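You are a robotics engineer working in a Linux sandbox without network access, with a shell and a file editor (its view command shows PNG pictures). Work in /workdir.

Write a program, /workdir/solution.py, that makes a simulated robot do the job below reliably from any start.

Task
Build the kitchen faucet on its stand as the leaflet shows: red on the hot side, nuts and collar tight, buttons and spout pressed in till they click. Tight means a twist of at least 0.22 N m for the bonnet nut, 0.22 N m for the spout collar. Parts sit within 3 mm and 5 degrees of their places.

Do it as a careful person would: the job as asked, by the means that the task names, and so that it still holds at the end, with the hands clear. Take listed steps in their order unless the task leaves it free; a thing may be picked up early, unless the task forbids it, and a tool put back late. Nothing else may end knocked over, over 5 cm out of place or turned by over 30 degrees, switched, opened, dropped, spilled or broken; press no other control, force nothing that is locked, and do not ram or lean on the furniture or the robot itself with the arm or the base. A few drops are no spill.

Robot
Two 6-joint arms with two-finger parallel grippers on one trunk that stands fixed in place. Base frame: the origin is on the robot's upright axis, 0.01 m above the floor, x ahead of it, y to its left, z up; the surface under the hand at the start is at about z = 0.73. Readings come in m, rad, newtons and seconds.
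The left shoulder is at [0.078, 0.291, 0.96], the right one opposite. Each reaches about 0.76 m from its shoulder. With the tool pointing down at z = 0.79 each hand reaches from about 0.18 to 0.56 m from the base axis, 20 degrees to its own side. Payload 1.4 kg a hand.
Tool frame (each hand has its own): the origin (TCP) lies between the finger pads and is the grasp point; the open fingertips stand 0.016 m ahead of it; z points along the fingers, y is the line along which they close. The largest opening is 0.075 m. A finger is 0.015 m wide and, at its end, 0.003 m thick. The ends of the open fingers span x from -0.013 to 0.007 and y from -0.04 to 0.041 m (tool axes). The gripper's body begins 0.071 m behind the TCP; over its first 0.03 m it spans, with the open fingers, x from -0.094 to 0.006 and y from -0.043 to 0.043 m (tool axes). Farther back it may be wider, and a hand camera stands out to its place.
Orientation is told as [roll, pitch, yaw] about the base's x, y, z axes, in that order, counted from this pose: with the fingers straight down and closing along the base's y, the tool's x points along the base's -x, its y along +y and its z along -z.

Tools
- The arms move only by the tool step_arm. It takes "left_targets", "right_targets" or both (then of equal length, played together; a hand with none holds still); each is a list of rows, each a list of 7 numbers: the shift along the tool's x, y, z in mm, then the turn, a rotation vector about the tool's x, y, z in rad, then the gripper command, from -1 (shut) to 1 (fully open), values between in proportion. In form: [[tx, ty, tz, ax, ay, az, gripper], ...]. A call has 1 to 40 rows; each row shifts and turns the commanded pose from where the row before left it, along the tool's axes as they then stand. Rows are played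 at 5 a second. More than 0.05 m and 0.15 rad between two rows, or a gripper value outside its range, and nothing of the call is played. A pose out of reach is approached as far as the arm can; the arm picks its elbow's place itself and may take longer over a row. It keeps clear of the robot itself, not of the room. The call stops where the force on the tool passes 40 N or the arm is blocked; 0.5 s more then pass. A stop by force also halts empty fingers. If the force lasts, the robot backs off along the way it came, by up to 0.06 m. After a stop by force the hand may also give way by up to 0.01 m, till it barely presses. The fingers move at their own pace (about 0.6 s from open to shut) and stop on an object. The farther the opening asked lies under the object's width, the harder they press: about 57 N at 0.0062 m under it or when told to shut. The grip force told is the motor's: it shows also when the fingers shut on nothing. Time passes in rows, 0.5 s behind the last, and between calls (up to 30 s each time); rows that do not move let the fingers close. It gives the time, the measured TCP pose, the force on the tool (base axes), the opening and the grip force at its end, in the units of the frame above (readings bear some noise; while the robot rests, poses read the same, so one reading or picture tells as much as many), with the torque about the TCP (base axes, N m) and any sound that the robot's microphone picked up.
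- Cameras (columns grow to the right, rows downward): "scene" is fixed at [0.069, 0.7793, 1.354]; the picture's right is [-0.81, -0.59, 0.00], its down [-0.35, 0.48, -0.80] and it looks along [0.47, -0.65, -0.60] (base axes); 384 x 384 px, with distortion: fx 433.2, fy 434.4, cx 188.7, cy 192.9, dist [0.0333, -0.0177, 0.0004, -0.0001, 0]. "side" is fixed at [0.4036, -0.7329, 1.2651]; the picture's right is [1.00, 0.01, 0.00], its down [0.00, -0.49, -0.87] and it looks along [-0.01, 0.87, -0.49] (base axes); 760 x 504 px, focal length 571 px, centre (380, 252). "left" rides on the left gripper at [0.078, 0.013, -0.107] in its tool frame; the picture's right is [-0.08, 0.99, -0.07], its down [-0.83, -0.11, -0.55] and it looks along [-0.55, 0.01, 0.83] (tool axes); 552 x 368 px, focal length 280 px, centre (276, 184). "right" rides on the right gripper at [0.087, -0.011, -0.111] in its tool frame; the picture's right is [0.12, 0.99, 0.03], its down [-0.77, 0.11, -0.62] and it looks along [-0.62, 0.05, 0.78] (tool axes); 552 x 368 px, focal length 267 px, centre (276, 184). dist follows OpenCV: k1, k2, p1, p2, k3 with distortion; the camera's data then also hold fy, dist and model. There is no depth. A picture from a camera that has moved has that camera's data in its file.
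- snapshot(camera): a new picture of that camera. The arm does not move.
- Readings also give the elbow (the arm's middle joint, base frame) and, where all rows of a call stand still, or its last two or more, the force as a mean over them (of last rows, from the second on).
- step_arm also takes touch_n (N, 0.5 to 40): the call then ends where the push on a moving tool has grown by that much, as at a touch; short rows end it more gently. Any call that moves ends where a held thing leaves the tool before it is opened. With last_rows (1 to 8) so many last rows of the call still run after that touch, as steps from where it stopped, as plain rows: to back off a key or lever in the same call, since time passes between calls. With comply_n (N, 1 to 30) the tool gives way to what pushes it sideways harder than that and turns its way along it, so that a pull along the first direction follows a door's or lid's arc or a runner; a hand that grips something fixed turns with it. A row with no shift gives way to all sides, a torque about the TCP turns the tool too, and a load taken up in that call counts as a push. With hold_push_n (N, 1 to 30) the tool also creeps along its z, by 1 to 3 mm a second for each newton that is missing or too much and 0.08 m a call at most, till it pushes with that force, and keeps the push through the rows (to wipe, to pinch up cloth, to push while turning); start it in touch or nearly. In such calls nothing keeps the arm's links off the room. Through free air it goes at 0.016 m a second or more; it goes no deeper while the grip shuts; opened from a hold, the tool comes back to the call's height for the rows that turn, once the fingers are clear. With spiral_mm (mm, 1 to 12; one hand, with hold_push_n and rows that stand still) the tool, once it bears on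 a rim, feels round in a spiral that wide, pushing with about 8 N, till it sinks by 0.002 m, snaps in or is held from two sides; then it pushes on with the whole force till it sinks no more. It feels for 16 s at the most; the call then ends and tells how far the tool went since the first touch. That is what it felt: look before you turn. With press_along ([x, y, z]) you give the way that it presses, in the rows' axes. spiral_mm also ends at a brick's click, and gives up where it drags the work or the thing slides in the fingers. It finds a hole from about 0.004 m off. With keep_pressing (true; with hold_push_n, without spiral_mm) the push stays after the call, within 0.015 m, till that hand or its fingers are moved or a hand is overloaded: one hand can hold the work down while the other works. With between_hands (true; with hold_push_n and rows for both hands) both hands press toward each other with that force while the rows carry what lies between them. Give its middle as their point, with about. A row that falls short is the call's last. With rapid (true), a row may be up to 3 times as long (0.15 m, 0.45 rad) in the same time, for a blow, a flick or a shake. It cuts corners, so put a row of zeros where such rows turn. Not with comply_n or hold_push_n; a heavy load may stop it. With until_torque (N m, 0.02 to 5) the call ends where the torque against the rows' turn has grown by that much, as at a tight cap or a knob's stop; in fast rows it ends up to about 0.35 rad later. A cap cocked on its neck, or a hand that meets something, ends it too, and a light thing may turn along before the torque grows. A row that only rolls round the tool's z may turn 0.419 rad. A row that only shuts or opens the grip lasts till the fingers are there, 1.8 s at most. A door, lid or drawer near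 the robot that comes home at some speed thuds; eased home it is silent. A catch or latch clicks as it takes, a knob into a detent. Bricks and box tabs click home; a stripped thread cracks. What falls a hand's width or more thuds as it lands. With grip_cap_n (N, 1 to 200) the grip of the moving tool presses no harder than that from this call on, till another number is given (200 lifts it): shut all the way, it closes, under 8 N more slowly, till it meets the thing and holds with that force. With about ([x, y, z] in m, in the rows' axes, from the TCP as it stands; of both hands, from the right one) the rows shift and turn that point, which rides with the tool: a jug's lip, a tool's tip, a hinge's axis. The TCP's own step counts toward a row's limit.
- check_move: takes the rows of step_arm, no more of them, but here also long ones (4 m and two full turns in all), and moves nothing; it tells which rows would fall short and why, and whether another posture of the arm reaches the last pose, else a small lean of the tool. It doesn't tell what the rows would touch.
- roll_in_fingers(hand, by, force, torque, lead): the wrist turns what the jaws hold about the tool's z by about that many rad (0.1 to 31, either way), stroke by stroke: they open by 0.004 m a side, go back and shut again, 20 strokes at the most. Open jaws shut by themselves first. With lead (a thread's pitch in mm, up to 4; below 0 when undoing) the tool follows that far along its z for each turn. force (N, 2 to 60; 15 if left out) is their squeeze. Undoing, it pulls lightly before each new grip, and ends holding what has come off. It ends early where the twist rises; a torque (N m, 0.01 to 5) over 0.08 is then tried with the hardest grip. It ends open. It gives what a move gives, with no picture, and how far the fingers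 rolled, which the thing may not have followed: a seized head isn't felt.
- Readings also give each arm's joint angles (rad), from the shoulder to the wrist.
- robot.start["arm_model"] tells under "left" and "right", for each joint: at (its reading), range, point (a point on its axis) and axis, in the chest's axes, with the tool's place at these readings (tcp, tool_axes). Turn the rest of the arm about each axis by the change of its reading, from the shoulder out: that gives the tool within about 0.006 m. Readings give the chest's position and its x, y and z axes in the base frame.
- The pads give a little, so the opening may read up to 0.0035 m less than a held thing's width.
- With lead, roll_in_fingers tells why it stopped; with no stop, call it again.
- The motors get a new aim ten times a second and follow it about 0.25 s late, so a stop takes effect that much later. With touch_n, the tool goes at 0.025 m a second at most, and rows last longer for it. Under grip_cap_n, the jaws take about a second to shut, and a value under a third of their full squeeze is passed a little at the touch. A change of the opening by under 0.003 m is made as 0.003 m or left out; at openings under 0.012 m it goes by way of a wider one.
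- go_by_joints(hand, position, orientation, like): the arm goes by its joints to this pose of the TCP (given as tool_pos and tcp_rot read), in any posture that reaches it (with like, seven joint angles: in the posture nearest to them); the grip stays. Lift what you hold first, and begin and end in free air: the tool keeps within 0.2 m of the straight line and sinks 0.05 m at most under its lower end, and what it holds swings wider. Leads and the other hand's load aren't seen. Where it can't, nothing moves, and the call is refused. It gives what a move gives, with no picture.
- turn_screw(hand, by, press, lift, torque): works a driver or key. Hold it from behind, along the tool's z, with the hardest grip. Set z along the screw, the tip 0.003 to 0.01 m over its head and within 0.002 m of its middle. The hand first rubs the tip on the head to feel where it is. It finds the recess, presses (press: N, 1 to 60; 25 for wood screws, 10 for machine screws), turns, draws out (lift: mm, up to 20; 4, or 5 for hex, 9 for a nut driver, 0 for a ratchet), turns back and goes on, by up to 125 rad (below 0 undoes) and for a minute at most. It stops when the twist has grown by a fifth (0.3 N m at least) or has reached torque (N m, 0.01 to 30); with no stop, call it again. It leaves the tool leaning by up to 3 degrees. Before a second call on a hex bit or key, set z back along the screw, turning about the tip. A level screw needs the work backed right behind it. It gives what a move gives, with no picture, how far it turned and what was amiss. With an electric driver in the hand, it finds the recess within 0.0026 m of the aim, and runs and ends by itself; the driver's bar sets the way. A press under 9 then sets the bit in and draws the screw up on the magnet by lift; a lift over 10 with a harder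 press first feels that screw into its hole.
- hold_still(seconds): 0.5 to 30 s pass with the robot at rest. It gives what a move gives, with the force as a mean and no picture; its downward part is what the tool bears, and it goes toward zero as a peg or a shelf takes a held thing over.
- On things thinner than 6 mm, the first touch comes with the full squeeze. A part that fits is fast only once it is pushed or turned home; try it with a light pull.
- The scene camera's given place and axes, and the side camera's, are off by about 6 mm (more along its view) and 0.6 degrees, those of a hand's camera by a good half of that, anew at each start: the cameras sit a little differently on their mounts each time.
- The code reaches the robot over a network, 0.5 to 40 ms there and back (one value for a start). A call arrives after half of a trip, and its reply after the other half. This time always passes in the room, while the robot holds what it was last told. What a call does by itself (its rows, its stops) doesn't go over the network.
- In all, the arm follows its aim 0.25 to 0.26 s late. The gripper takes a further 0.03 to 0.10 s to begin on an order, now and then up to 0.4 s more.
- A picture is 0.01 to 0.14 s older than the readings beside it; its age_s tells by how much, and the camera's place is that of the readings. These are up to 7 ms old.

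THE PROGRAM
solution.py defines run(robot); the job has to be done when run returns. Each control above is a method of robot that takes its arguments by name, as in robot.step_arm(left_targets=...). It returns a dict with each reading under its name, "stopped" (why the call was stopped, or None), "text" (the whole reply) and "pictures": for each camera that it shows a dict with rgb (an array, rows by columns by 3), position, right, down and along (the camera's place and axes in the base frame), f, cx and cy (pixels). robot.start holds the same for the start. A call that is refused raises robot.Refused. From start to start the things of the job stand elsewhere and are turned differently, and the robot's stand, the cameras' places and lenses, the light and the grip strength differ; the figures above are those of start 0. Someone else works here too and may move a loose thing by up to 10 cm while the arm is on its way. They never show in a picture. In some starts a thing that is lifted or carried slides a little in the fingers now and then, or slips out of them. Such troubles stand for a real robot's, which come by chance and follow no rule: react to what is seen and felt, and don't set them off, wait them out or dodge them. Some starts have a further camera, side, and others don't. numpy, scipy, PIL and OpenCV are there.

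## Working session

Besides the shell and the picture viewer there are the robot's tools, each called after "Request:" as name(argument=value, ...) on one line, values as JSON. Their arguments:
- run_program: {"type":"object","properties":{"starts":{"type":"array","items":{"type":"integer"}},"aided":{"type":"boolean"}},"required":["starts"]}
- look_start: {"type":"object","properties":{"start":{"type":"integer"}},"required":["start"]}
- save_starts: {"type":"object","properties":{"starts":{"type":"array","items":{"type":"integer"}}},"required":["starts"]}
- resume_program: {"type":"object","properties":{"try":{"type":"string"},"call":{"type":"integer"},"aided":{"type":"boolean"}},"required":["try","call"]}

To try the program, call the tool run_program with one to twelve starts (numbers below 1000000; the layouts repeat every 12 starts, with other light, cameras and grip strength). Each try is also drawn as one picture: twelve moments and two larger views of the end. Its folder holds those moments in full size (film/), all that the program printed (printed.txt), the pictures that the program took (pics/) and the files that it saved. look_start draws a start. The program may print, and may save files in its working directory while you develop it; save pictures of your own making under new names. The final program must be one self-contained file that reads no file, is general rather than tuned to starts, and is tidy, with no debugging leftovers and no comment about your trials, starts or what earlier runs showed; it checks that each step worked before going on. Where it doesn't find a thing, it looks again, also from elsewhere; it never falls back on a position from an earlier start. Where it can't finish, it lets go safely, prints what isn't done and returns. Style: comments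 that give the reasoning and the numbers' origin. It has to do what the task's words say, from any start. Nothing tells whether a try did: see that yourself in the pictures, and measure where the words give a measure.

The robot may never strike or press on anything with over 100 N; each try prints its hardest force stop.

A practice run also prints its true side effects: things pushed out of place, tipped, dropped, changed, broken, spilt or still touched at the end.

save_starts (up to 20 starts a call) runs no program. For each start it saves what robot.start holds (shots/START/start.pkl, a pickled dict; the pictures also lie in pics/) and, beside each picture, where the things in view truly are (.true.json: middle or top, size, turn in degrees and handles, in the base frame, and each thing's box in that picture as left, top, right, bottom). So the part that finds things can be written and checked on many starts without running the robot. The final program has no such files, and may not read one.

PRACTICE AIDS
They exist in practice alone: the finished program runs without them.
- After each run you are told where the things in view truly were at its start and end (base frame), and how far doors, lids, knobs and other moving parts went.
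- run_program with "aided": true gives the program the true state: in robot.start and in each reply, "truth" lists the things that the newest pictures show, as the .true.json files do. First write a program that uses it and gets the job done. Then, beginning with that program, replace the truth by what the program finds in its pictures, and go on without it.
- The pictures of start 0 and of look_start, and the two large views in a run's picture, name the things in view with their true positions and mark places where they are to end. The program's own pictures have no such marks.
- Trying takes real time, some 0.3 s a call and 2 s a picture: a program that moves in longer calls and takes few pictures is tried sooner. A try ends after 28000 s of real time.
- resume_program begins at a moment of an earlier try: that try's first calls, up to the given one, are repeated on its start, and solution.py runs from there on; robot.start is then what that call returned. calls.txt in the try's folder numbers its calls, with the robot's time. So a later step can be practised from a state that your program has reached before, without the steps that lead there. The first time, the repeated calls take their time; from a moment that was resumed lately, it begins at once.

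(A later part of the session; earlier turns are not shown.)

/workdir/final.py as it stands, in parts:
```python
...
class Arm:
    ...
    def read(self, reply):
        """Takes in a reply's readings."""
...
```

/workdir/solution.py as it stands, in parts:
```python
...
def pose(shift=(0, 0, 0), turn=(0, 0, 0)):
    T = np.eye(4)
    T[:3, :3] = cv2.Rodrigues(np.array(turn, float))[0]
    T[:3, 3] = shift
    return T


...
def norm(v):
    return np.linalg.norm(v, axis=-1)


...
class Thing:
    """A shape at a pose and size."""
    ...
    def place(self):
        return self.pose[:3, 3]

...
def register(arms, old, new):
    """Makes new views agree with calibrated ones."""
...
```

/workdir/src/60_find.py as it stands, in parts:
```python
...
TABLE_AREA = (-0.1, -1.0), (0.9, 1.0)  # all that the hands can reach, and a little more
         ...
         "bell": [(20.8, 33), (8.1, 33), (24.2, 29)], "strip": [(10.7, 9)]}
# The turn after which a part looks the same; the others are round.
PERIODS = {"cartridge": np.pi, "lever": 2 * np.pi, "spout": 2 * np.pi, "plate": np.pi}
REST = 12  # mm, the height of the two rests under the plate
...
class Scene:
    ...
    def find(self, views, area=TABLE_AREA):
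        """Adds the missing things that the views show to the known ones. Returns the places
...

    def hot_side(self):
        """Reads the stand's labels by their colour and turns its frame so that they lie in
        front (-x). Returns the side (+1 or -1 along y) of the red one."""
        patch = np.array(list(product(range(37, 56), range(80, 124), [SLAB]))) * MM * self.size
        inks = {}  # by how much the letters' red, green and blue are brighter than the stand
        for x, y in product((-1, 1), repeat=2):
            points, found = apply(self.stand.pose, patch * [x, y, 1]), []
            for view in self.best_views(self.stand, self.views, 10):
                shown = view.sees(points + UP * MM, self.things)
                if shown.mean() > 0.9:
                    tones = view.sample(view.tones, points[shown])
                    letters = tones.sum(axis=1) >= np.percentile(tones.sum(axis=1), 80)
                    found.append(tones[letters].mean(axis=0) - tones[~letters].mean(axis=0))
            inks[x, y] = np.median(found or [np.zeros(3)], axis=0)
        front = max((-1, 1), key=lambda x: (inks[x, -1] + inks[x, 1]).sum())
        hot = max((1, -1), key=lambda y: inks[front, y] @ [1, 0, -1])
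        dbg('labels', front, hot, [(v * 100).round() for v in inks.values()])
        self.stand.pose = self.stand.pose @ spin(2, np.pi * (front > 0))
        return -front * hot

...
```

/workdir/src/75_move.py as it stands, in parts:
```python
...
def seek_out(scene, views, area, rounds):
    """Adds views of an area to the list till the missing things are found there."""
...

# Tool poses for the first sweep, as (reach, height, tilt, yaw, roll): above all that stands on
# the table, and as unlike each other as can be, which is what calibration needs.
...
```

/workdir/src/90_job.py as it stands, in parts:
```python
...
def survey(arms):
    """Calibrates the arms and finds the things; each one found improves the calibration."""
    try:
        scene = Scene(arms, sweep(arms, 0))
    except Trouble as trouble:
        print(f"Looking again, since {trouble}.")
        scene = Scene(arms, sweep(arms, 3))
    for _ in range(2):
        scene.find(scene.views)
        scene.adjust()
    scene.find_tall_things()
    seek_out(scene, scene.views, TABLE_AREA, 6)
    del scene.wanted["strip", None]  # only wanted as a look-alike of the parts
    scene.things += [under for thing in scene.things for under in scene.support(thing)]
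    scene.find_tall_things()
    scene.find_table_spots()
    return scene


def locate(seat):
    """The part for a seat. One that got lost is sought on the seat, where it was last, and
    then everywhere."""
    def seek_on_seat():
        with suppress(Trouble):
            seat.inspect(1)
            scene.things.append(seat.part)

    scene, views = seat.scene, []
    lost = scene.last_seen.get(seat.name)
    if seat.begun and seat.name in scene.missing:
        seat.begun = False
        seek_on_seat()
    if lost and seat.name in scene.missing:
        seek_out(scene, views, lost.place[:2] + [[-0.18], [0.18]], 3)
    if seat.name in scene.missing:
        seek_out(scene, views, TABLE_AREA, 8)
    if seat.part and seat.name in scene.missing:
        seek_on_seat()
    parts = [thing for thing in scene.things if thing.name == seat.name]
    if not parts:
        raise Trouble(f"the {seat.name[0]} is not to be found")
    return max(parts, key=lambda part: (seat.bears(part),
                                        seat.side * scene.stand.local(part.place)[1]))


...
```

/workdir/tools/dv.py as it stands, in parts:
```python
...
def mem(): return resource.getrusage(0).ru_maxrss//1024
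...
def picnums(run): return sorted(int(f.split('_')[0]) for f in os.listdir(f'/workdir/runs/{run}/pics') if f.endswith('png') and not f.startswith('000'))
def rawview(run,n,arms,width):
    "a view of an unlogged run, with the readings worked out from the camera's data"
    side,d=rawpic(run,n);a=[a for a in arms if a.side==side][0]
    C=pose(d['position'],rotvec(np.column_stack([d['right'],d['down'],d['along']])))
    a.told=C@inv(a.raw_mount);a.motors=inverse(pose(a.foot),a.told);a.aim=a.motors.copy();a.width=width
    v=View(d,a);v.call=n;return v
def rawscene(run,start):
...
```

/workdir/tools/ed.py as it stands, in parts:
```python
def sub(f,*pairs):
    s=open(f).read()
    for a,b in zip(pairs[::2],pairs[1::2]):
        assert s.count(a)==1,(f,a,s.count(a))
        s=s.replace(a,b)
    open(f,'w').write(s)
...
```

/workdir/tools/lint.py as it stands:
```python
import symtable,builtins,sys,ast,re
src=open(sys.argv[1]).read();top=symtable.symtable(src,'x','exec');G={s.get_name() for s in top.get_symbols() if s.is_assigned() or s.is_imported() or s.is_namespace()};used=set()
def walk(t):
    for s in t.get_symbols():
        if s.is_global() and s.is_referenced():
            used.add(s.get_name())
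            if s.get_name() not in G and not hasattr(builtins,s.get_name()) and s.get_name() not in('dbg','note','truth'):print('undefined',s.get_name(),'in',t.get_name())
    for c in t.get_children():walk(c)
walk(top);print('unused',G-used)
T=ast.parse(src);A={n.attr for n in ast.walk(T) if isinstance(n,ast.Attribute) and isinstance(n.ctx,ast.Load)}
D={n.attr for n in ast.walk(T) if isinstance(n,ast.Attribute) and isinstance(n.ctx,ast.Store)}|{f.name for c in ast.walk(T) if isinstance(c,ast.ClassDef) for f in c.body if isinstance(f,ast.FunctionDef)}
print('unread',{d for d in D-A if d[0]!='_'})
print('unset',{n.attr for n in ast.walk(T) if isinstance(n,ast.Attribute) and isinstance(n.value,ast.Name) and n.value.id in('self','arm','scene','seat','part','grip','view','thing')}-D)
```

```bash
cd /workdir; PYTHONPATH=tools python3 - <<'E'
from ed import *
sub('src/60_find.py','''    def hot_side(self):
''','''    def tell_apart(self, views):
        """From afar one round part may have passed for another, so each is identified anew. One
        that the views do not show stays as it is."""
        for part in [thing for thing in self.things if thing.kind in LOOK_ALIKES]:
            self.things.remove(part)
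            self.find(views, part.place[:2] + [[-0.04], [0.04]])
            if part.name in self.missing and all(norm(thing.place - part.place) > 0.025
                                                 for thing in self.things):
                self.things.append(part)

    def hot_side(self):
''','''# The turn after which a part looks the same; the others are round.
''','''LOOK_ALIKES = ("nut", "collar", "lever", "bell")
# The turn after which a part looks the same; the others are round.
''')
sub('src/75_move.py','''# Tool poses for the first sweep,''','''def seek_everywhere(scene, views, rounds):
    """What is missing from the whole table may be known under a wrong name."""
    seek_out(scene, views, TABLE_AREA, rounds)
    if any(kind in LOOK_ALIKES for kind, _ in scene.missing):
        scene.tell_apart(views)
        scene.find(views)


# Tool poses for the first sweep,''')
sub('src/90_job.py','''    seek_out(scene, scene.views, TABLE_AREA, 6)
''','''    seek_everywhere(scene, scene.views, 6)
''','''        seek_out(scene, views, TABLE_AREA, 8)
''','''        seek_everywhere(scene, views, 8)
''')
E
cp solution.py /tmp/keep_solution.py; tools/build.sh; cp /tmp/keep_solution.py solution.py
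cat > /tmp/r11.py <<'E'
from dv import *
import time
sol.dbg=lambda*a:0;sol.seek_out=lambda*a:0
def L(S):return sorted((t.kind,*(t.place[:2]*1000).round().astype(int).tolist(),round(t.pose[2,2])) for t in S.things if t.kind in LOOK_ALIKES)
def go(S,V):
    print(' before',L(S),S.missing);t=time.time();seek_everywhere(S,V,0);print(' after ',L(S),S.missing,round(time.time()-t),mem(),flush=True)
if sys.argv[1]=='a':
    run='060_start149';N=picnums(run);print(N[30:50],[n for n in N if 300<n<400])
    for a,b,old in((N[30],N[47],1),(314,394,0)):
        S=rawscene(run,149);V=[rawview(run,n,S.arms,.004) for n in N if a<=n<=b]
        for k in range(0,len(V),3):
            with suppress(Trouble):register(S.arms,S.views,V[k:k+3])
        if not old:S.last_seen['nut',None]=Thing('nut',pose([.5,.5,S.table]),S.size)
        go(S,S.views*old+V)
else:
    for run in('056_start138','056_start144'):
        for lost in(0,1):
            S=rawscene(run,0)
            for k in LOOK_ALIKES:S.wanted[k,None]+=1
            if lost:
                for k in('nut','bell'):S.last_seen[k,None]=Thing(k,pose([.9,.9,S.table]),S.size)
            go(S,S.views)
E
(timeout 280 ./py /tmp/r11.py a > /tmp/o1.txt 2>&1 & timeout 280 ./py /tmp/r11.py b > /tmp/o2.txt 2>&1; wait); cat /tmp/o1.txt /tmp/o2.txt
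```

```text
[87, 91, 94, 98, 102, 106, 111, 114, 118, 123, 126, 129, 133, 136, 141, 145, 150, 153, 157, 162] [303, 307, 310, 313, 317, 321, 324, 328, 331, 334, 339, 342, 345, 349, 352, 355, 358, 361, 364, 368, 372, 375, 378, 391, 394, 397]
 before [('bell', 350, 177, 1), ('collar', 376, -44, 1), ('lever', 269, 276, 1), ('lever', 645, 19, 1), ('nut', 570, 623, 1)] [('nut', None), ('bell', None)]
 after  [('bell', 208, 402, 1), ('bell', 350, 177, 1), ('collar', 377, -44, 1), ('lever', 416, -198, 1), ('lever', 646, 19, 1), ('nut', 269, 276, 1), ('nut', 570, 623, 1)] [] 14 710
 before [('bell', 350, 177, 1), ('collar', 376, -44, 1), ('lever', 269, 276, 1), ('lever', 645, 19, 1), ('nut', 570, 623, 1)] [('nut', None), ('bell', None)]
 after  [('bell', 207, 402, 1), ('bell', 350, 177, 1), ('collar', 377, -43, 1), ('lever', 416, -202, 1), ('lever', 646, 18, 1), ('nut', 269, 276, 1), ('nut', 570, 623, 1)] [] 20 710
 before [('bell', 398, 4, 1), ('bell', 582, -6, 1), ('collar', 616, 560, 1), ('lever', 436, -262, 1), ('lever', 524, -110, 1), ('nut', 345, 337, 1), ('nut', 495, 347, 1)] [('nut', None), ('collar', None), ('bell', None), ('lever', None)]
 after  [('bell', 398, 4, 1), ('bell', 582, -6, 1), ('collar', 617, 560, 1), ('lever', 436, -262, 1), ('lever', 524, -109, 1), ('nut', 345, 337, 1), ('nut', 495, 347, 1)] [('nut', None), ('collar', None), ('bell', None), ('lever', None)] 20 557
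 before [('bell', 398, 4, 1), ('bell', 582, -6, 1), ('collar', 616, 560, 1), ('lever', 436, -262, 1), ('lever', 524, -110, 1), ('nut', 345, 337, 1), ('nut', 495, 347, 1)] [('nut', None), ('collar', None), ('bell', None), ('lever', None)]
 after  [('bell', 398, 4, 1), ('bell', 582, -6, 1), ('collar', 617, 560, 1), ('lever', 436, -262, 1), ('lever', 524, -109, 1), ('nut', 345, 337, 1), ('nut', 495, 347, 1)] [('nut', None), ('collar', None), ('bell', None), ('lever', None)] 49 580
 before [('bell', 403, -261, 1), ('bell', 553, -76, 1), ('collar', 413, 360, 1), ('lever', 370, 67, 1), ('lever', 384, -76, 1), ('nut', 392, 132, 1)] [('nut', None), ('collar', None), ('bell', None), ('lever', None)]
 after  [('bell', 403, -261, 1), ('bell', 553, -76, 1), ('collar', 413, 360, 1), ('lever', 370, 67, 1), ('lever', 384, -76, 1), ('lever', 572, 241, 1), ('nut', 392, 132, 1)] [('nut', None), ('collar', None), ('bell', None)] 16 580
 before [('bell', 403, -261, 1), ('bell', 553, -76, 1), ('collar', 413, 360, 1), ('lever', 370, 67, 1), ('lever', 384, -76, 1), ('nut', 392, 132, 1)] [('nut', None), ('collar', None), ('bell', None), ('lever', None)]
 after  [('bell', 403, -261, 1), ('bell', 553, -76, 1), ('collar', 413, 360, 1), ('lever', 370, 67, 1), ('lever', 384, -76, 1), ('lever', 572, 241, 1), ('nut', 392, 132, 1)] [('nut', None), ('collar', None), ('bell', None)] 43 580
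```

```bash
cd /workdir; python3 tools/final.py && python3 tools/lint.py final.py; diff final.py runs/060_start151/solution.py; wc -l final.py
```

```text
unused {'run'}
unread set()
unset set()
1226d1225
< LOOK_ALIKES = ("nut", "collar", "lever", "bell")
1368,1377d1366
<     def tell_apart(self, views):
<         """From afar one round part may have passed for another, so each is identified anew. One
<         that the views do not show stays as it is."""
<         for part in [thing for thing in self.things if thing.kind in LOOK_ALIKES]:
<             self.things.remove(part)
<             self.find(views, part.place[:2] + [[-0.04], [0.04]])
<             if part.name in self.missing and all(norm(thing.place - part.place) > 0.025
<                                                  for thing in self.things):
<                 self.things.append(part)
< 
1955,1962d1943
< def seek_everywhere(scene, views, rounds):
<     """What is missing from the whole table may be known under a wrong name."""
<     seek_out(scene, views, TABLE_AREA, rounds)
<     if any(kind in LOOK_ALIKES for kind, _ in scene.missing):
<         scene.tell_apart(views)
<         scene.find(views)
< 
< 
2685c2666
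<     seek_everywhere(scene, scene.views, 6)
---
>     seek_out(scene, scene.views, TABLE_AREA, 6)
2709c2690
<         seek_everywhere(scene, views, 8)
---
>         seek_out(scene, views, TABLE_AREA, 8)
2887 final.py
```

```bash
cd /workdir; sed -n 1215,1460p final.py
```

```text
    for height in heights:
        mean, weights = plan.mean(height, grain)
        sharp.append(np.average(mean[..., 0] ** 2, weights=weights ** 2))
    top = np.maximum(np.array(sharp) - np.sort(sharp)[-4], 0)
    return np.average(heights, weights=top)


# The circles (radius, height over the table; mm) by which each kind stands out from above.
RINGS = {"stand": [(15, 70), (10, 70)], "plate": [(15.3, 24)], "nut": [(19.1, 18), (7.7, 18)],
         "collar": [(17.8, 26), (10.2, 26), (21.4, 18)], "lever": [(16.9, 16), (5.2, 16), (19, 9)],
         "bell": [(20.8, 33), (8.1, 33), (24.2, 29)], "strip": [(10.7, 9)]}
LOOK_ALIKES = ("nut", "collar", "lever", "bell")
# The turn after which a part looks the same; the others are round.
PERIODS = {"cartridge": np.pi, "lever": 2 * np.pi, "spout": 2 * np.pi, "plate": np.pi}
REST = 12  # mm, the height of the two rests under the plate
# The merit that a fit must have: between that of the thing itself and that of its look-alikes.
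LEAST_MERIT = {"stand": 0.4, "plate": 0.53, "strip": 0.5, "nut": 0.52, "button": 0.45,
               "collar": 0.41, "lever": 0.39, "bell": 0.36, "spout": 0.32, "cartridge": 0.33}


def yaws_of(kind):
    """The turns to try; a fit finds its way from the nearest."""
    return np.arange(0, PERIODS.get(kind, 0.01), 0.2 if kind == "cartridge" else 0.1)


def has_colour(thing, views, others):
    """Whether much of its body has more of its hue than the wood; its top may only shine."""
    heights = (2, 6, 10) if thing.kind == "button" else (12, 24, 36)
    body = np.array([thing.point(*point) for point in product((-5, 0, 5), (-5, 0, 5), heights)])
    return any((view.hues(seen, thing.colour) > 0.1).sum() > 0.3 * len(seen)
               for view in views for seen in [body[view.sees(body, others)]])


class Scene:
    """What is known of the table and the things on it."""

    def __init__(self, arms, views):
        self.arms, self.views, self.things, self.fitted = arms, views, [], []
        self.size = 0.97  # kits come some percent smaller than the measured one
        self.rays = matched_rays(views)
        calibrate(arms, views, self.rays)
        self.table = table_height(views)
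        # The shelf and the arms' feet, as wide as check_move finds them.
        robot = Shape().box(-150, 177, -447, 447, 795, 872)
        for arm in arms:
            robot.turned([(74, 860), (74, 1050)], *arm.foot[:2] / MM)
        self.robot, self.tall_things = robot.solids, []
        self.stand = self.table_spots = None
        self.wanted = Counter([("strip", None)] + [step[:2] for step in STEPS])
        self.last_seen, self.failed_tools = {}, []
        self.find_stand()

    def guesses(self, plan, kind, colour=None):
        """Spots that look like the thing from above, each with the yaws worth trying."""
        mm = MM * self.size
        if colour:
            score = plan.patches(self.table + (9 if kind == "button" else 20) * mm, HUES[colour])
        elif kind == "spout":  # by the block that it stands in
            score = plan.squares(self.table + 26 * mm, 30 * mm)
        else:
            each = [plan.rings(self.table + h * mm, r * mm) for r, h in RINGS[kind]]
            score = (np.mean(each, axis=0) + np.min(each, axis=0)) / 2
        if kind in ("stand", "plate"):
            return plan.rows_of_three(score, PITCH * mm)[:2]
        if kind == "strip":
            return [((a + b) / 2, [-np.arctan2(*(a - b))])
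                    for a, b in combinations(plan.summits(score, 8), 2)
                    if abs(norm(a - b) - 60 * mm) < 5 * mm]
        return [(spot, yaws_of(kind)) for spot in plan.summits(score, 3 if kind == "spout" else 7)]

    def fallen_guesses(self, plan, thing):
        """How a thing might lie at each spot where there is something unknown."""
        spots = plan.summits(plan.clutter(self.table + 0.015), 60)
        spots = np.insert(spots, 2, self.table, axis=1)
        spots = spots[self.clearance(spots[:, None] + 5 * MM * UP, thing) > 0.008]
        yaws = np.arange(0, 2 * np.pi, min(0.01 / thing.shape.radius, 0.26))
        for spot, lie in product(spots[:6], LIES[thing.kind]):
            ways = [thing.laid(turn @ lie, spot) for turn in spin(2, yaws)]
            views = self.best_views(ways[0], plan.views, 3)
            for _ in range(2):  # then with its other end first
                way = likeliest_about(ways, views, self.things, 0.012 + 0.3 * thing.shape.radius)
                ways = [other for other in ways if norm(gap(way.pose, other.pose)[3:]) > 2.5]
                if any(view.sees(way.marks, self.things).mean() > 0.7 for view in views):
                    yield way

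    def best_views(self, thing, views, count):
        """The nearest views that show most of a thing."""
        near = sorted([view for view in views if view.shows(thing.marks).any()],
                      key=lambda view: norm(view.eye - thing.place))[:2 * count]
        worth = [len(seen) / seen.most / norm(view.eye - thing.place) ** 2
                 for view in near for seen in [Sighting(thing, view, self.things)]]
        return [near[k] for k in np.argsort(worth)[::-1][:count] if worth[k] > 0.3 * max(worth)]

    def find_stand(self):
        """The views still disagree by millimetres, so each judges by itself. The stand's long
        edges then make the calibration good enough for the small things."""
        tried = []
        for (spot, yaws), size in product(self.guesses(Plan(self.views, *TABLE_AREA), "stand"),
                                          (0.94, 0.97, 1.0)):
            stand = Thing("stand", pose([*spot, self.table], UP * yaws[0]), size)
            merits = [fit(copy(stand), [view], spread(3, 3, 0.3, 0.7))
                      for view in self.best_views(stand, self.views, 6)]
            tried.append((np.mean(merits + [0]), stand))
        self.stand = max(tried, key=FIRST)[1]
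        self.things, self.size = [self.stand], self.stand.size
        self.adjust(seek=(5, 3, 2))
        views = self.best_views(self.stand, self.views, 6)
        if merit_of([Sighting(self.stand, view) for view in views]) < LEAST_MERIT["stand"]:
            raise Trouble("the stand is not to be seen")

    def judge(self, ways, views):
        """Fits the likeliest of some poses of a thing: (merit as a share of the least, thing)."""
        kind, views = ways[0].kind, self.best_views(ways[0], views, 5)
        under = self.support(ways[0])
        thing, others = likeliest(ways, views[:3], under), self.things + under
        lean = 2 if thing.fallen else 0.05 + (kind == "spout")
        doubt = spread(3 if kind == "cartridge" else 1.5, 0.8, lean, 4)
        merit = fit_loose(thing, views, doubt, others)
        if thing.name in self.last_seen:  # later views may be some millimetres apart
            merit = np.mean([merit] + [fit(copy(thing), [view], spread(1.5, 1.5, 0.3, 0.5), others)
                                       for view in views])
        if thing.fallen and kind == "button":  # on its head it shows only a small hole more
            merit += 0.06 * thing.pose[2, 2]
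        if thing.fallen and len(views) < 2:  # in a single view, much passes for a fallen part
            merit = min(merit, 0.99 * LEAST_MERIT[kind])
        if thing.colour and not has_colour(thing, views, self.things):
            merit = 0
        return merit / LEAST_MERIT[kind], thing

    def find(self, views, area=TABLE_AREA):
        """Adds the missing things that the views show to the known ones. Returns the places
        worth another look: near misses, then blind spots."""
        plan, groups = Plan(views, *area, self.things), []
        for kind, colour in self.missing:
            height = self.table + (kind == "plate") * REST * MM * self.size
            groups += [[Thing(kind, pose([*spot, height], UP * yaw), self.size, colour)
                        for yaw in yaws] for spot, yaws in self.guesses(plan, kind, colour)]
            if (kind, colour) in self.last_seen:
                groups += [[way] for way in self.fallen_guesses(plan, self.last_seen[kind, colour])]
        tried = [self.judge(group, views) for group in groups]
        tried.sort(key=lambda each: -each[0] * LEAST_MERIT[each[1].kind])
        for merit, thing in tried:
            if merit > 1 and thing.name in self.missing and self.has_room(thing):
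                self.things.append(thing)
        near_misses = [thing.place[:2] for merit, thing in tried
                       if merit > 0.75 and thing.name in self.missing and self.has_room(thing)]
        spots = plan.spots_every(16).reshape(-1, 2)
        seen = ndimage.uniform_filter(plan.mean(self.table, np.sign)[1], 32)[::16, ::16].ravel()
        reach = cdist(spots, [arm.foot[:2] for arm in self.arms]).min(axis=1)
        in_reach = (reach < 0.72) & ((spots[:, 0] > 0.19) | (np.abs(spots[:, 1]) > 0.48))
        order = np.argsort(seen + 2 * norm(spots - self.stand.place[:2]) ** 2)
        return near_misses + list(spots[order][in_reach[order]])

    def tell_apart(self, views):
        """From afar one round part may have passed for another, so each is identified anew. One
        that the views do not show stays as it is."""
        for part in [thing for thing in self.things if thing.kind in LOOK_ALIKES]:
            self.things.remove(part)
            self.find(views, part.place[:2] + [[-0.04], [0.04]])
            if part.name in self.missing and all(norm(thing.place - part.place) > 0.025
                                                 for thing in self.things):
                self.things.append(part)

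    def hot_side(self):
        """Reads the stand's labels by their colour and turns its frame so that they lie in
        front (-x). Returns the side (+1 or -1 along y) of the red one."""
        patch = np.array(list(product(range(37, 56), range(80, 124), [SLAB]))) * MM * self.size
        inks = {}  # by how much the letters' red, green and blue are brighter than the stand
        for x, y in product((-1, 1), repeat=2):
            points, found = apply(self.stand.pose, patch * [x, y, 1]), []
            for view in self.best_views(self.stand, self.views, 10):
                shown = view.sees(points + UP * MM, self.things)
                if shown.mean() > 0.9:
                    tones = view.sample(view.tones, points[shown])
                    letters = tones.sum(axis=1) >= np.percentile(tones.sum(axis=1), 80)
                    found.append(tones[letters].mean(axis=0) - tones[~letters].mean(axis=0))
            inks[x, y] = np.median(found or [np.zeros(3)], axis=0)
        front = max((-1, 1), key=lambda x: (inks[x, -1] + inks[x, 1]).sum())
        hot = max((1, -1), key=lambda y: inks[front, y] @ [1, 0, -1])
        self.stand.pose = self.stand.pose @ spin(2, np.pi * (front > 0))
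        return -front * hot

    def find_table_spots(self):
        """What lies between the things, or close by them, is sure to be table."""
        between = Solid([thing.place + s * UP for thing in self.things for s in (-1, 1)])
        spots = np.array(list(product(*map(np.arange, *TABLE_AREA, (0.016, 0.016)), [self.table])))
        self.table_spots = spots[between.distance(spots) < 0.02]

    def support(self, thing):
        """The block or rest, if any, that a thing has under it on the table."""
        height = thing.place[2] - self.table
        if thing.kind not in ("spout", "plate") or thing.fallen or height > 0.02:
            return []
        if thing.kind == "spout":
            return [Thing("block", lifted(thing.pose, -height), thing.size)]
        that_side = spin(2, np.pi * (self.stand.local(thing.place)[0] < 0))
        return [Thing("rest", self.stand.pose @ that_side, 1)]

    def screens(self, part):
        """All that may hide a part. What it stands in or on is not among them, since the readings
        may put the two some millimetres apart."""
        under = [thing.kind for thing in self.support(part)]
        return [thing for thing in self.things if thing is not part and thing.kind not in under] \
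            + [Thing("shelf", np.eye(4), 1)]

    @property
    def missing(self):
        known = self.things + [arm.load for arm in self.arms if arm.load]
        return list(self.wanted - Counter(thing.name for thing in known))

    def shift(self, part, fitted):
        """Counts a part among the pieces of the stand from now on, or among the loose things."""
        (self.things if fitted else self.fitted).remove(part)
        (self.fitted if fitted else self.things).append(part)
        self.wanted[part.name] += -1 if fitted else 1
        self.stand.shape = SHAPES["stand"]
        for piece in self.fitted:
            self.stand.shape = self.stand.carrying(piece).shape

    def lose(self, thing):
        if thing in self.things:
            self.things.remove(thing)
        self.last_seen[thing.name] = thing

    @property
    def headroom(self):
        """The height of the tallest thing whose place is not known."""
        return max([SHAPES[kind].skin[:, 2].max() for kind, _ in self.missing], default=0.0)

    def has_room(self, thing):
        core = np.array([thing.point(0, 0, z) for z in (5, 15)])
        return all(other.distance(core).min() > 4 * MM for other in self.things
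                   if {thing.kind, other.kind} != {"block", "spout"})

    def clearance(self, points, but=None, far=0.03):
        """How far points (in the last but one axis) keep from the things and the robot."""
        least = np.min([solid.distance(points) for solid in self.robot + self.tall_things], axis=0)
        middle = points.reshape(-1, 3).mean(axis=0)
        within = norm(points - middle).max() + far
        lost = [self.last_seen[name] for name in self.missing if name in self.last_seen]
        for thing in self.things + lost:
            if thing is not but and norm(thing.place - middle) < within + thing.shape.radius:
                least = np.minimum(least, thing.distance(points, far))
        return least.min(axis=-1)

    def find_tall_things(self):
```

```bash
cd /workdir; sed -n 1900,1975p final.py; echo ......; sed -n 2660,2887p final.py
```

```text
    many degrees from straight down, and as nearly across a direction as they can."""
    found = []
    sides, slopes, rolls, stretches = (v.ravel() for v in np.meshgrid(
        np.arange(12) * np.pi / 6, np.radians(slope + np.array([-15, 0, 15])),
        np.arange(16) * np.pi / 8, (1, 1.25, 1.6)))
    # The spot is put 15 degrees above the picture's middle and 17 aside, clear of the fingers.
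    cameras = spin(2, sides) @ spin(1, slopes + np.pi) @ spin(2, rolls)
    cameras[:, :3, 3] = spot - cameras[:, :3, 2] * 0.23 * stretches[:, None]
    eyes, cameras = cameras[:, :3, 3], cameras @ spin(1, 0.3) @ spin(0, -0.26)
    hidden = {tuple(eye): any(thing.hides(spot + 0.06 * unit(eye - spot)[None], eye, 5 * MM)[0]
                              for thing in scene.things) for eye in np.unique(eyes, axis=0)}
    arms = [arm for arm in scene.arms if not arm.load]
    postures = np.array([inverse(arm.base, cameras @ inv(arm.mount)) for arm in arms])
    costs = np.array([strain(arm, cameras @ inv(arm.mount)) + 0.3 * np.nan_to_num(norm(q - arm.q))
                      for arm, q in zip(arms, postures)])
    costs += 2 * stretches + 8 * (slopes - np.radians(slope)) ** 2
    costs += [5 * hidden[tuple(eye)] + 10 * (unit(eye - spot) @ across) ** 2 for eye in eyes]
    while len(found) < count and np.isfinite(costs.min()):
        a, k = np.unravel_index(costs.argmin(), costs.shape)
        costs[a, k] = np.inf
        if room_along(scene, arms[a], postures[a, k:k + 1])[0] > BERTH:
            found.append((arms[a], postures[a, k]))
            costs += 6 * np.exp(-(norm(unit(eyes - spot) - unit(eyes[k] - spot)) / 0.4) ** 2)
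            costs[a] -= 0.5
    return sorted(found, key=lambda each: (each[0].side, each[1][5]))


def look_at(scene, spot, count, slope, across=(0, 0, 0)):
    views = []
    for arm, posture in viewpoints(scene, spot, count, slope, across):
        with suppress(Trouble):
            travel(scene, arm, posture)
            if arm.width > 0.02:
                arm.set_grip(4 * MM)
            views.append(arm.look())
        if not arm.parked and any(other.load for other in scene.arms):
            travel(scene, arm, arm.parking)
    return views


def seek_out(scene, views, area, rounds):
    """Adds views of an area to the list till the missing things are found there."""
    visited = [(9, 9)]
    for left in range(rounds, -1, -1):
        spots = scene.find(views, area) if views else [np.mean(area, axis=0)]
        spots = [spot for spot in spots if norm(np.array(visited) - spot).min() > 0.06]
        if not (scene.missing and left and spots):
            return
        visited.append(spots[0])
        new = look_at(scene, np.r_[spots[0], scene.table + 0.02], 3, slope=28)
        with suppress(Trouble):  # without common marks the readings have to do
            register(scene.arms, scene.views, new)
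        views += new


def seek_everywhere(scene, views, rounds):
    """What is missing from the whole table may be known under a wrong name."""
    seek_out(scene, views, TABLE_AREA, rounds)
    if any(kind in LOOK_ALIKES for kind, _ in scene.missing):
        scene.tell_apart(views)
        scene.find(views)


# Tool poses for the first sweep, as (reach, height, tilt, yaw, roll): above all that stands on
# the table, and as unlike each other as can be, which is what calibration needs.
SWEEP = [(0.29, 0.96, -0.15, 0.0, 0.2), (0.43, 1.0, 0.3, 1.3, 0.0), (0.33, 0.98, 0.25, -0.3, -0.25),
         (0.43, 1.0, 0.2, -1.3, 0.1), (0.29, 0.96, -0.1, 0.5, -0.1), (0.45, 1.0, 0.3, 0.0, 0.15)]


def sweep(arms, first):
    """Each hand in turn takes pictures all over its side of the table."""
    def go(arm, q):
        arm.follow(np.linspace(arm.q, q, 12)[1:])

    views = []
    for arm in arms:
......
# ---------------------------------------------------------------------------------------------
# The job
# ---------------------------------------------------------------------------------------------

# The leaflet's steps as (kind, colour, side), with +1 for the hot side.
STEPS = [("plate", None, 0), ("cartridge", "red", 1), ("cartridge", "blue", -1),
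         ("nut", None, 1), ("nut", None, -1), ("collar", None, 0),
         ("bell", None, 1), ("bell", None, -1), ("lever", None, 1), ("lever", None, -1),
         ("button", "red", 1), ("button", "blue", -1), ("spout", None, 0)]
# A fit or a plan that has nothing to go on ends in one of the latter two.
FAILURES = (Trouble, ValueError, IndexError)
MOST_FAILURES = 8  # at one step


def survey(arms):
    """Calibrates the arms and finds the things; each one found improves the calibration."""
    try:
        scene = Scene(arms, sweep(arms, 0))
    except Trouble as trouble:
        print(f"Looking again, since {trouble}.")
        scene = Scene(arms, sweep(arms, 3))
    for _ in range(2):
        scene.find(scene.views)
        scene.adjust()
    scene.find_tall_things()
    seek_everywhere(scene, scene.views, 6)
    del scene.wanted["strip", None]  # only wanted as a look-alike of the parts
    scene.things += [under for thing in scene.things for under in scene.support(thing)]
    scene.find_tall_things()
    scene.find_table_spots()
    return scene


def locate(seat):
    """The part for a seat. One that got lost is sought on the seat, where it was last, and
    then everywhere."""
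    def seek_on_seat():
        with suppress(Trouble):
            seat.inspect(1)
            scene.things.append(seat.part)

    scene, views = seat.scene, []
    lost = scene.last_seen.get(seat.name)
    if seat.begun and seat.name in scene.missing:
        seat.begun = False
        seek_on_seat()
    if lost and seat.name in scene.missing:
        seek_out(scene, views, lost.place[:2] + [[-0.18], [0.18]], 3)
    if seat.name in scene.missing:
        seek_everywhere(scene, views, 8)
    if seat.part and seat.name in scene.missing:
        seek_on_seat()
    parts = [thing for thing in scene.things if thing.name == seat.name]
    if not parts:
        raise Trouble(f"the {seat.name[0]} is not to be found")
    return max(parts, key=lambda part: (seat.bears(part),
                                        seat.side * scene.stand.local(part.place)[1]))


AWKWARD = 5  # the cost from which on it may pay to move a part before it is fitted


def make_way(scene, cost_now, limit):
    """Turns the spout in its block if that brings some cost under a limit."""
    best = (limit, None)
    for spout in [thing for thing in scene.things if thing.kind == "spout" and not thing.fallen]:
        stands = spout.pose
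        for turn in np.radians([45, -45, 70, -70, 25, -25]):
            spout.pose = goal = stands @ spin(2, turn)
            then = cost_now(best[0])
            spout.pose = stands
            if then < best[0]:
                cost, arm, grip = plan_carry(scene, spout, stands, goal, 0, False, True, 80)
                best = min(best, (then + cost / 4, arm, spout, grip, turn), key=FIRST)
    if best[1]:
        swivel(scene, *best[1:])
    return bool(best[1])


def set_free(scene, part):
    """Makes room round a part that is hard to take. False if there is no need or no way."""
    cost = min(ease_of(scene, part, part.pose), 40)
    if cost < AWKWARD + 2:
        return False
    if make_way(scene, lambda limit: ease_of(scene, part, part.pose, limit), cost - 4):
        return True
    if part.kind in ("cartridge", "plate"):  # the one would topple, the other leave its rest
        return False
    then, arm, tool, shift = plan_slide(scene, part, cost - 4)
    if cost > 20 and then > AWKWARD + 2 and make_way(
            scene, lambda limit: plan_slide(scene, part, limit)[0], min(then - 1, cost - 4)):
        return True
    if not arm:
        return False
    slide(scene, arm, part, tool, shift)
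    return True


def relay(seat, part, cost):
    """Moves a part to a place from which either hand can fit it at less than that cost."""
    scene = seat.scene
    nearest = [min(scene.arms, key=lambda arm: norm(arm.foot - place))
               for place in (part.place, seat.pose[:3, 3])]
    for place in free_places(scene, part, nearest, 3):
        first, arm, grip = plan_carry(scene, part, part.pose, place, 0.03, False)
        if arm:
            there = best_turn(scene, arm, part, place, grip, 0.03, False)[1] @ inv(grip.tool)
            second = plan_carry(scene, part, there, seat.pose, seat.rise)[0]
            if first + second < cost - 2.5:
                pick_up(scene, arm, part, grip)
                set_down(scene, arm, place)
                return True
    return False


def set_upright(scene, part):
    """Turns a fallen part toward upright. How it then lies remains to be seen."""
    cost, arm, grip, goal = plan_righting(scene, part)
    if not arm:
        scene.lose(part)
        raise Trouble(f"no hand can set the fallen {part} up")
    pick_up(scene, arm, part, grip)
    set_down(scene, arm, *goal)
    scene.lose(part)


def take(seat):
    """Gets the seat's part into a hand, on or over the seat. Returns the arm, or nothing if
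    the part was only brought nearer."""
    scene, fine = seat.scene, seat.name[0] != "spout"  # the spout is turned once it stands
    for arm in scene.arms:
        if arm.load:
            sight_grip(arm)
            break
    else:
        part = seat.part = locate(seat)
        if part.fallen and part.kind != "spout":  # that one stands nowhere but in its seat
            return set_upright(scene, part)
        rise, fine = (0.01, True) if seat.bears(part) else (seat.rise, fine)

        def plan(limit):
            return plan_carry(scene, part, part.pose, seat.pose, rise, fine, limit=limit)

        cost, arm, grip = plan(60)
        if part.fallen and not arm:
            return set_upright(scene, part)
        if cost > AWKWARD and part.kind == "spout":
            if make_way(scene, lambda limit: plan(limit)[0], min(cost, 40) - 4):
                return None
        elif cost > AWKWARD and not seat.bears(part):
            if set_free(scene, part) or relay(seat, part, cost):
                return None
        if not arm:
            scene.lose(part)  # its place may be misjudged, so it is sought anew
            raise Trouble(f"no hand can take the {part} where it is")
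        if seat.bears(part):
            grasp(scene, arm, part, grip)
            return arm
        pick_up(scene, arm, part, grip)
    hover(scene, arm, seat.pose, seat.rise, fine)
    return arm


def recover(seat, keep_hold):
    """After a failed step: draws the hands clear and notes if the part's place is unknown.
    A part that is not to be kept in the hand is set down; the spout stands best in the collar."""
    scene, part = seat.scene, seat.part
    stays = not seat.rise or part and part.kind == "spout" and not keep_hold \
        and norm(gap(part.pose, seat.pose)[:3]) < 0.015
    for arm in scene.arms:
        if arm.load and arm.width > 2 * MM and not stays:
            arm.follow([raised(arm, arm.q, seat.rise * t) for t in (0.25, 0.5, 0.75, 1)], pace=0.4)
            places = [] if keep_hold and arm.holds else free_places(scene, part, [arm], 3)
            as_held = [part.laid(FINGERS_DOWN @ arm.hold, T[:3, 3]).pose for T in places]
            for goal in places * (part.kind != "spout") + as_held:
                with suppress(Trouble):
                    return set_down(scene, arm, goal)
            return
        if not arm.parked:
            let_go(arm)
    if part and part not in scene.things:
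        scene.lose(part)


def install(seat):
    """Fits a seat's part until it is seen to be home; one that is there already is checked."""
    failures, placed = 0, bool(seat.part)
    for _ in range(14):
        try:
            if placed and seat.is_filled():
                return
            placed = arm = take(seat)
            if arm:
                Fitting(seat, arm).finish()
        except FAILURES as trouble:
            failures, placed = failures + 1, False
            if failures == MOST_FAILURES:
                raise
            print(f"Trying again, since {trouble}.")
            with suppress(*FAILURES):
                recover(seat, keep_hold=failures % 2 or seat.name[0] == "spout")
    raise Trouble("it does not go home")


def run(robot):
    arms, seat, done = [Arm(robot, side) for side in ("left", "right")], None, 0
    try:
        scene = survey(arms)
        hot, seats = scene.hot_side(), {}
        for kind, colour, side in STEPS:
            seat = seats[kind, side] = Seat(scene, kind, colour, side * hot)
            install(seat)
            if kind == "button":  # pressing it can turn its lever, which has some play
                seat = seats["lever", side]
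                seat.reopen()
                install(seat)
            done += 1
    except FAILURES as trouble:
        left = ", ".join(f"{colour or ''} {kind}".strip() for kind, colour, _ in STEPS[done:])
        print(f"Stopped, since {trouble}. Not fitted: {left}.")
        if seat:
            with suppress(*FAILURES):
                recover(seat, keep_hold=False)
    else:
        print("The faucet is built.")
    for arm in arms if seat else ():
        with suppress(*FAILURES):
            travel(scene, arm, arm.parking)
```

```bash
cd /workdir; cp final.py solution.py; python3 -c "import ast;ast.parse(open('solution.py').read())"; ls runs | tail -12
```

```text
056_start144
058_start120
059_start146
059_start147
059_start148
059_start150
059_start156
060_start149
060_start151
060_start152
060_start154
060_start157
```

Request:
run_program(starts=[161,153,155,158,159])

```text
start 161: the program ran to its end; ended at 1987 s after 966 calls; force stops 0; side effects: none; picture: runs/062_start161/film.png
truly, at the start (base frame, m): deck plate middle [0.585, 0.202, 0.748], turned -88.0 degrees; hot cartridge middle [0.334, 0.574, 0.76], turned -163.0 degrees; trim bell middle [0.348, 0.175, 0.746], turned 37.0 degrees; faucet lever middle [0.428, -0.22, 0.738], turned -53.0 degrees; cold cartridge middle [0.398, 0.418, 0.76], turned 41.0 degrees; trim bell middle [0.206, 0.401, 0.746], turned 113.0 degrees; faucet lever middle [0.62, 0.006, 0.738], turned -154.0 degrees; bonnet nut middle [0.267, 0.275, 0.739], turned 157.0 degrees; hot button middle [0.301, 0.469, 0.736], turned 69.0 degrees; bonnet nut middle [0.569, 0.621, 0.739], turned -117.0 degrees; cold button middle [0.574, 0.392, 0.736], turned 157.0 degrees; spout collar middle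 [0.374, -0.046, 0.743], turned 125.0 degrees; gooseneck spout middle [0.614, -0.142, 0.819], turned -172.0 degrees
truly, at the end (base frame, m): deck plate middle [0.449, 0.204, 0.777], turned -82.0 degrees; hot cartridge middle [0.434, 0.303, 0.807], turned 97.0 degrees; trim bell middle [0.462, 0.107, 0.799], turned 5.0 degrees; faucet lever middle [0.465, 0.082, 0.823], turned -83.0 degrees; cold cartridge middle [0.462, 0.107, 0.807], turned -83.0 degrees; trim bell middle [0.434, 0.302, 0.799], turned 105.0 degrees; faucet lever middle [0.431, 0.327, 0.823], turned 97.0 degrees; bonnet nut middle [0.462, 0.107, 0.796], turned -33.0 degrees; hot button middle [0.434, 0.303, 0.837], turned 50.0 degrees; bonnet nut middle [0.434, 0.303, 0.796], turned 4.0 degrees; cold button middle [0.462, 0.107, 0.837], turned 61.0 degrees; spout collar middle [0.448, 0.205, 0.795], turned -70.0 degrees; gooseneck spout middle [0.396, 0.198, 0.869], turned -82.0 degrees
Trying again, since stopped in row 26 (left hand): the held thing left the tool; the commanded pose is now the measured one.
The nut is tight at 0.49 N m.
The nut is tight at 0.77 N m.
The collar is tight at 0.52 N m.
Trying again, since the hand does not get to the lever.
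Trying again, since the lever is not where it was.
Heard: snap.
Heard: snap.
Heard: snap.
The faucet is built.

start 153: the program ran to its end; ended at 1865 s after 947 calls; force stops 0; side effects: none; picture: runs/062_start153/film.png
truly, at the start (base frame, m): deck plate middle [0.568, 0.212, 0.755], turned -68.0 degrees; hot cartridge middle [0.351, 0.159, 0.766], turned -27.0 degrees; trim bell middle [0.668, -0.101, 0.753], turned -179.0 degrees; faucet lever middle [0.355, -0.13, 0.745], turned 175.0 degrees; cold cartridge middle [0.512, 0.357, 0.766], turned 135.0 degrees; trim bell middle [0.505, -0.02, 0.753], turned 15.0 degrees; faucet lever middle [0.293, 0.062, 0.745], turned 148.0 degrees; bonnet nut middle [0.657, 0.495, 0.746], turned 137.0 degrees; hot button middle [0.359, 0.283, 0.743], turned -88.0 degrees; bonnet nut middle [0.287, 0.276, 0.746], turned -135.0 degrees; cold button middle [0.439, 0.441, 0.743], turned -74.0 degrees; spout collar middle [0.384, 0.38, 0.75], turned -108.0 degrees; gooseneck spout middle [0.621, -0.147, 0.824], turned -171.0 degrees
truly, at the end (base frame, m): deck plate middle [0.449, 0.198, 0.783], turned -81.0 degrees; hot cartridge middle [0.434, 0.293, 0.811], turned -82.0 degrees; trim bell middle [0.464, 0.105, 0.804], turned -115.0 degrees; faucet lever middle [0.467, 0.081, 0.828], turned -81.0 degrees; cold cartridge middle [0.464, 0.105, 0.811], turned 99.0 degrees; trim bell middle [0.433, 0.293, 0.804], turned 42.0 degrees; faucet lever middle [0.43, 0.317, 0.828], turned 98.0 degrees; bonnet nut middle [0.464, 0.104, 0.801], turned -11.0 degrees; hot button middle [0.434, 0.293, 0.841], turned -155.0 degrees; bonnet nut middle [0.434, 0.293, 0.801], turned 175.0 degrees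; cold button middle [0.464, 0.105, 0.841], turned -170.0 degrees; spout collar middle [0.449, 0.199, 0.801], turned 116.0 degrees; gooseneck spout middle [0.399, 0.192, 0.872], turned -82.0 degrees
The nut is tight at 0.74 N m.
The nut is tight at 0.40 N m.
The collar is tight at 0.64 N m.
Heard: snap.
Heard: snap.
Heard: snap.
The faucet is built.

start 155: the program ran to its end; ended at 1787 s after 898 calls; force stops 0; side effects: none; picture: runs/062_start155/film.png
truly, at the start (base frame, m): deck plate middle [0.593, 0.295, 0.751], turned -97.0 degrees; hot cartridge middle [0.532, 0.381, 0.763], turned -81.0 degrees; trim bell middle [0.356, -0.093, 0.75], turned -153.0 degrees; faucet lever middle [0.356, -0.002, 0.741], turned -149.0 degrees; cold cartridge middle [0.304, 0.286, 0.763], turned -144.0 degrees; trim bell middle [0.481, -0.211, 0.75], turned -178.0 degrees; faucet lever middle [0.605, 0.091, 0.741], turned -147.0 degrees; bonnet nut middle [0.467, 0.632, 0.742], turned 49.0 degrees; hot button middle [0.354, 0.387, 0.739], turned 9.0 degrees; bonnet nut middle [0.483, 0.546, 0.742], turned 44.0 degrees; cold button middle [0.635, 0.53, 0.739], turned 125.0 degrees; spout collar middle [0.431, 0.487, 0.746], turned -3.0 degrees; gooseneck spout middle [0.61, -0.094, 0.822], turned -176.0 degrees
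truly, at the end (base frame, m): deck plate middle [0.467, 0.262, 0.78], turned -86.0 degrees; hot cartridge middle [0.461, 0.361, 0.809], turned -86.0 degrees; trim bell middle [0.46, 0.362, 0.802], turned -123.0 degrees; faucet lever middle [0.477, 0.141, 0.826], turned -87.0 degrees; cold cartridge middle [0.475, 0.165, 0.809], turned -87.0 degrees; trim bell middle [0.476, 0.166, 0.802], turned -131.0 degrees; faucet lever middle [0.459, 0.385, 0.826], turned 94.0 degrees; bonnet nut middle [0.461, 0.361, 0.799], turned -66.0 degrees; hot button middle [0.461, 0.361, 0.84], turned 13.0 degrees; bonnet nut middle [0.476, 0.165, 0.799], turned -55.0 degrees; cold button middle [0.475, 0.165, 0.84], turned 23.0 degrees; spout collar middle [0.468, 0.263, 0.798], turned -98.0 degrees; gooseneck spout middle [0.417, 0.26, 0.872], turned -86.0 degrees
The nut is tight at 0.77 N m.
The nut is tight at 0.74 N m.
The collar is tight at 0.70 N m.
Trying again, since stopped in row 9 (left hand): the held thing left the tool; the commanded pose is now the measured one.
Heard: snap.
Heard: snap.
Heard: snap.
The faucet is built.

start 158: the program ran to its end; ended at 2418 s after 1266 calls; force stops 0; side effects: none; picture: runs/062_start158/film.png
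truly, at the start (base frame, m): deck plate middle [0.565, 0.184, 0.757], turned -97.0 degrees; hot cartridge middle [0.386, 0.553, 0.768], turned 133.0 degrees; trim bell middle [0.497, -0.162, 0.755], turned -3.0 degrees; faucet lever middle [0.333, 0.169, 0.747], turned -34.0 degrees; cold cartridge middle [0.475, 0.51, 0.768], turned -83.0 degrees; trim bell middle [0.464, -0.018, 0.755], turned -14.0 degrees; faucet lever middle [0.723, -0.144, 0.747], turned -44.0 degrees; bonnet nut middle [0.227, 0.193, 0.748], turned 27.0 degrees; hot button middle [0.5, 0.36, 0.745], turned 147.0 degrees; bonnet nut middle [0.405, 0.403, 0.748], turned -30.0 degrees; cold button middle [0.581, 0.463, 0.745], turned -129.0 degrees; spout collar middle [0.304, 0.454, 0.752], turned 69.0 degrees; gooseneck spout middle [0.595, -0.167, 0.826], turned -175.0 degrees
truly, at the end (base frame, m): deck plate middle [0.446, 0.188, 0.785], turned 95.0 degrees; hot cartridge middle [0.438, 0.284, 0.814], turned 96.0 degrees; trim bell middle [0.455, 0.094, 0.806], turned 15.0 degrees; faucet lever middle [0.436, 0.308, 0.83], turned 96.0 degrees; cold cartridge middle [0.455, 0.094, 0.814], turned -85.0 degrees; trim bell middle [0.438, 0.285, 0.806], turned -176.0 degrees; faucet lever middle [0.457, 0.07, 0.83], turned -85.0 degrees; bonnet nut middle [0.455, 0.093, 0.804], turned -109.0 degrees; hot button middle [0.438, 0.284, 0.843], turned 92.0 degrees; bonnet nut middle [0.438, 0.284, 0.804], turned -135.0 degrees; cold button middle [0.455, 0.094, 0.843], turned 118.0 degrees; spout collar middle [0.447, 0.189, 0.803], turned -56.0 degrees; gooseneck spout middle [0.396, 0.185, 0.874], turned -85.0 degrees
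The nut is tight at 0.57 N m.
The nut is tight at 0.61 N m.
The collar is tight at 0.75 N m.
Trying again, since the lever is not where it was.
Trying again, since the hand does not get to the lever.
Heard: snap.
Heard: snap.
Trying again, since the hand does not get to the spout.
Trying again, since the spout does not sink into the collar.
Heard: snap.
The faucet is built.

start 159: the program ran to its end; ended at 1852 s after 956 calls; force stops 0; side effects: none; picture: runs/062_start159/film.png
truly, at the start (base frame, m): deck plate middle [0.531, 0.289, 0.752], turned -90.0 degrees; hot cartridge middle [0.607, 0.372, 0.765], turned 170.0 degrees; trim bell middle [0.672, 0.034, 0.751], turned 127.0 degrees; faucet lever middle [0.314, 0.079, 0.742], turned -91.0 degrees; cold cartridge middle [0.431, 0.639, 0.765], turned 96.0 degrees; trim bell middle [0.441, -0.047, 0.751], turned 40.0 degrees; faucet lever middle [0.415, 0.039, 0.742], turned 138.0 degrees; bonnet nut middle [0.343, 0.565, 0.743], turned 118.0 degrees; hot button middle [0.369, 0.495, 0.74], turned -111.0 degrees; bonnet nut middle [0.286, 0.497, 0.743], turned 91.0 degrees; cold button middle [0.461, 0.381, 0.74], turned 54.0 degrees; spout collar middle [0.513, 0.659, 0.747], turned -130.0 degrees; gooseneck spout middle [0.581, -0.045, 0.826], turned -170.0 degrees
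truly, at the end (base frame, m): deck plate middle [0.403, 0.293, 0.782], turned 100.0 degrees; hot cartridge middle [0.386, 0.394, 0.813], turned 98.0 degrees; trim bell middle [0.386, 0.394, 0.805], turned -175.0 degrees; faucet lever middle [0.382, 0.419, 0.83], turned 98.0 degrees; cold cartridge middle [0.422, 0.194, 0.813], turned -82.0 degrees; trim bell middle [0.421, 0.195, 0.805], turned 28.0 degrees; faucet lever middle [0.426, 0.169, 0.83], turned -82.0 degrees; bonnet nut middle [0.387, 0.394, 0.802], turned 72.0 degrees; hot button middle [0.386, 0.394, 0.844], turned -84.0 degrees; bonnet nut middle [0.422, 0.194, 0.802], turned 8.0 degrees; cold button middle [0.422, 0.194, 0.844], turned 2.0 degrees; spout collar middle [0.404, 0.294, 0.801], turned 173.0 degrees; gooseneck spout middle [0.351, 0.285, 0.877], turned -80.0 degrees
The nut is tight at 0.59 N m.
The nut is tight at 0.75 N m.
The collar is tight at 0.83 N m.
Heard: snap.
Heard: snap.
Heard: snap.
The faucet is built.
```

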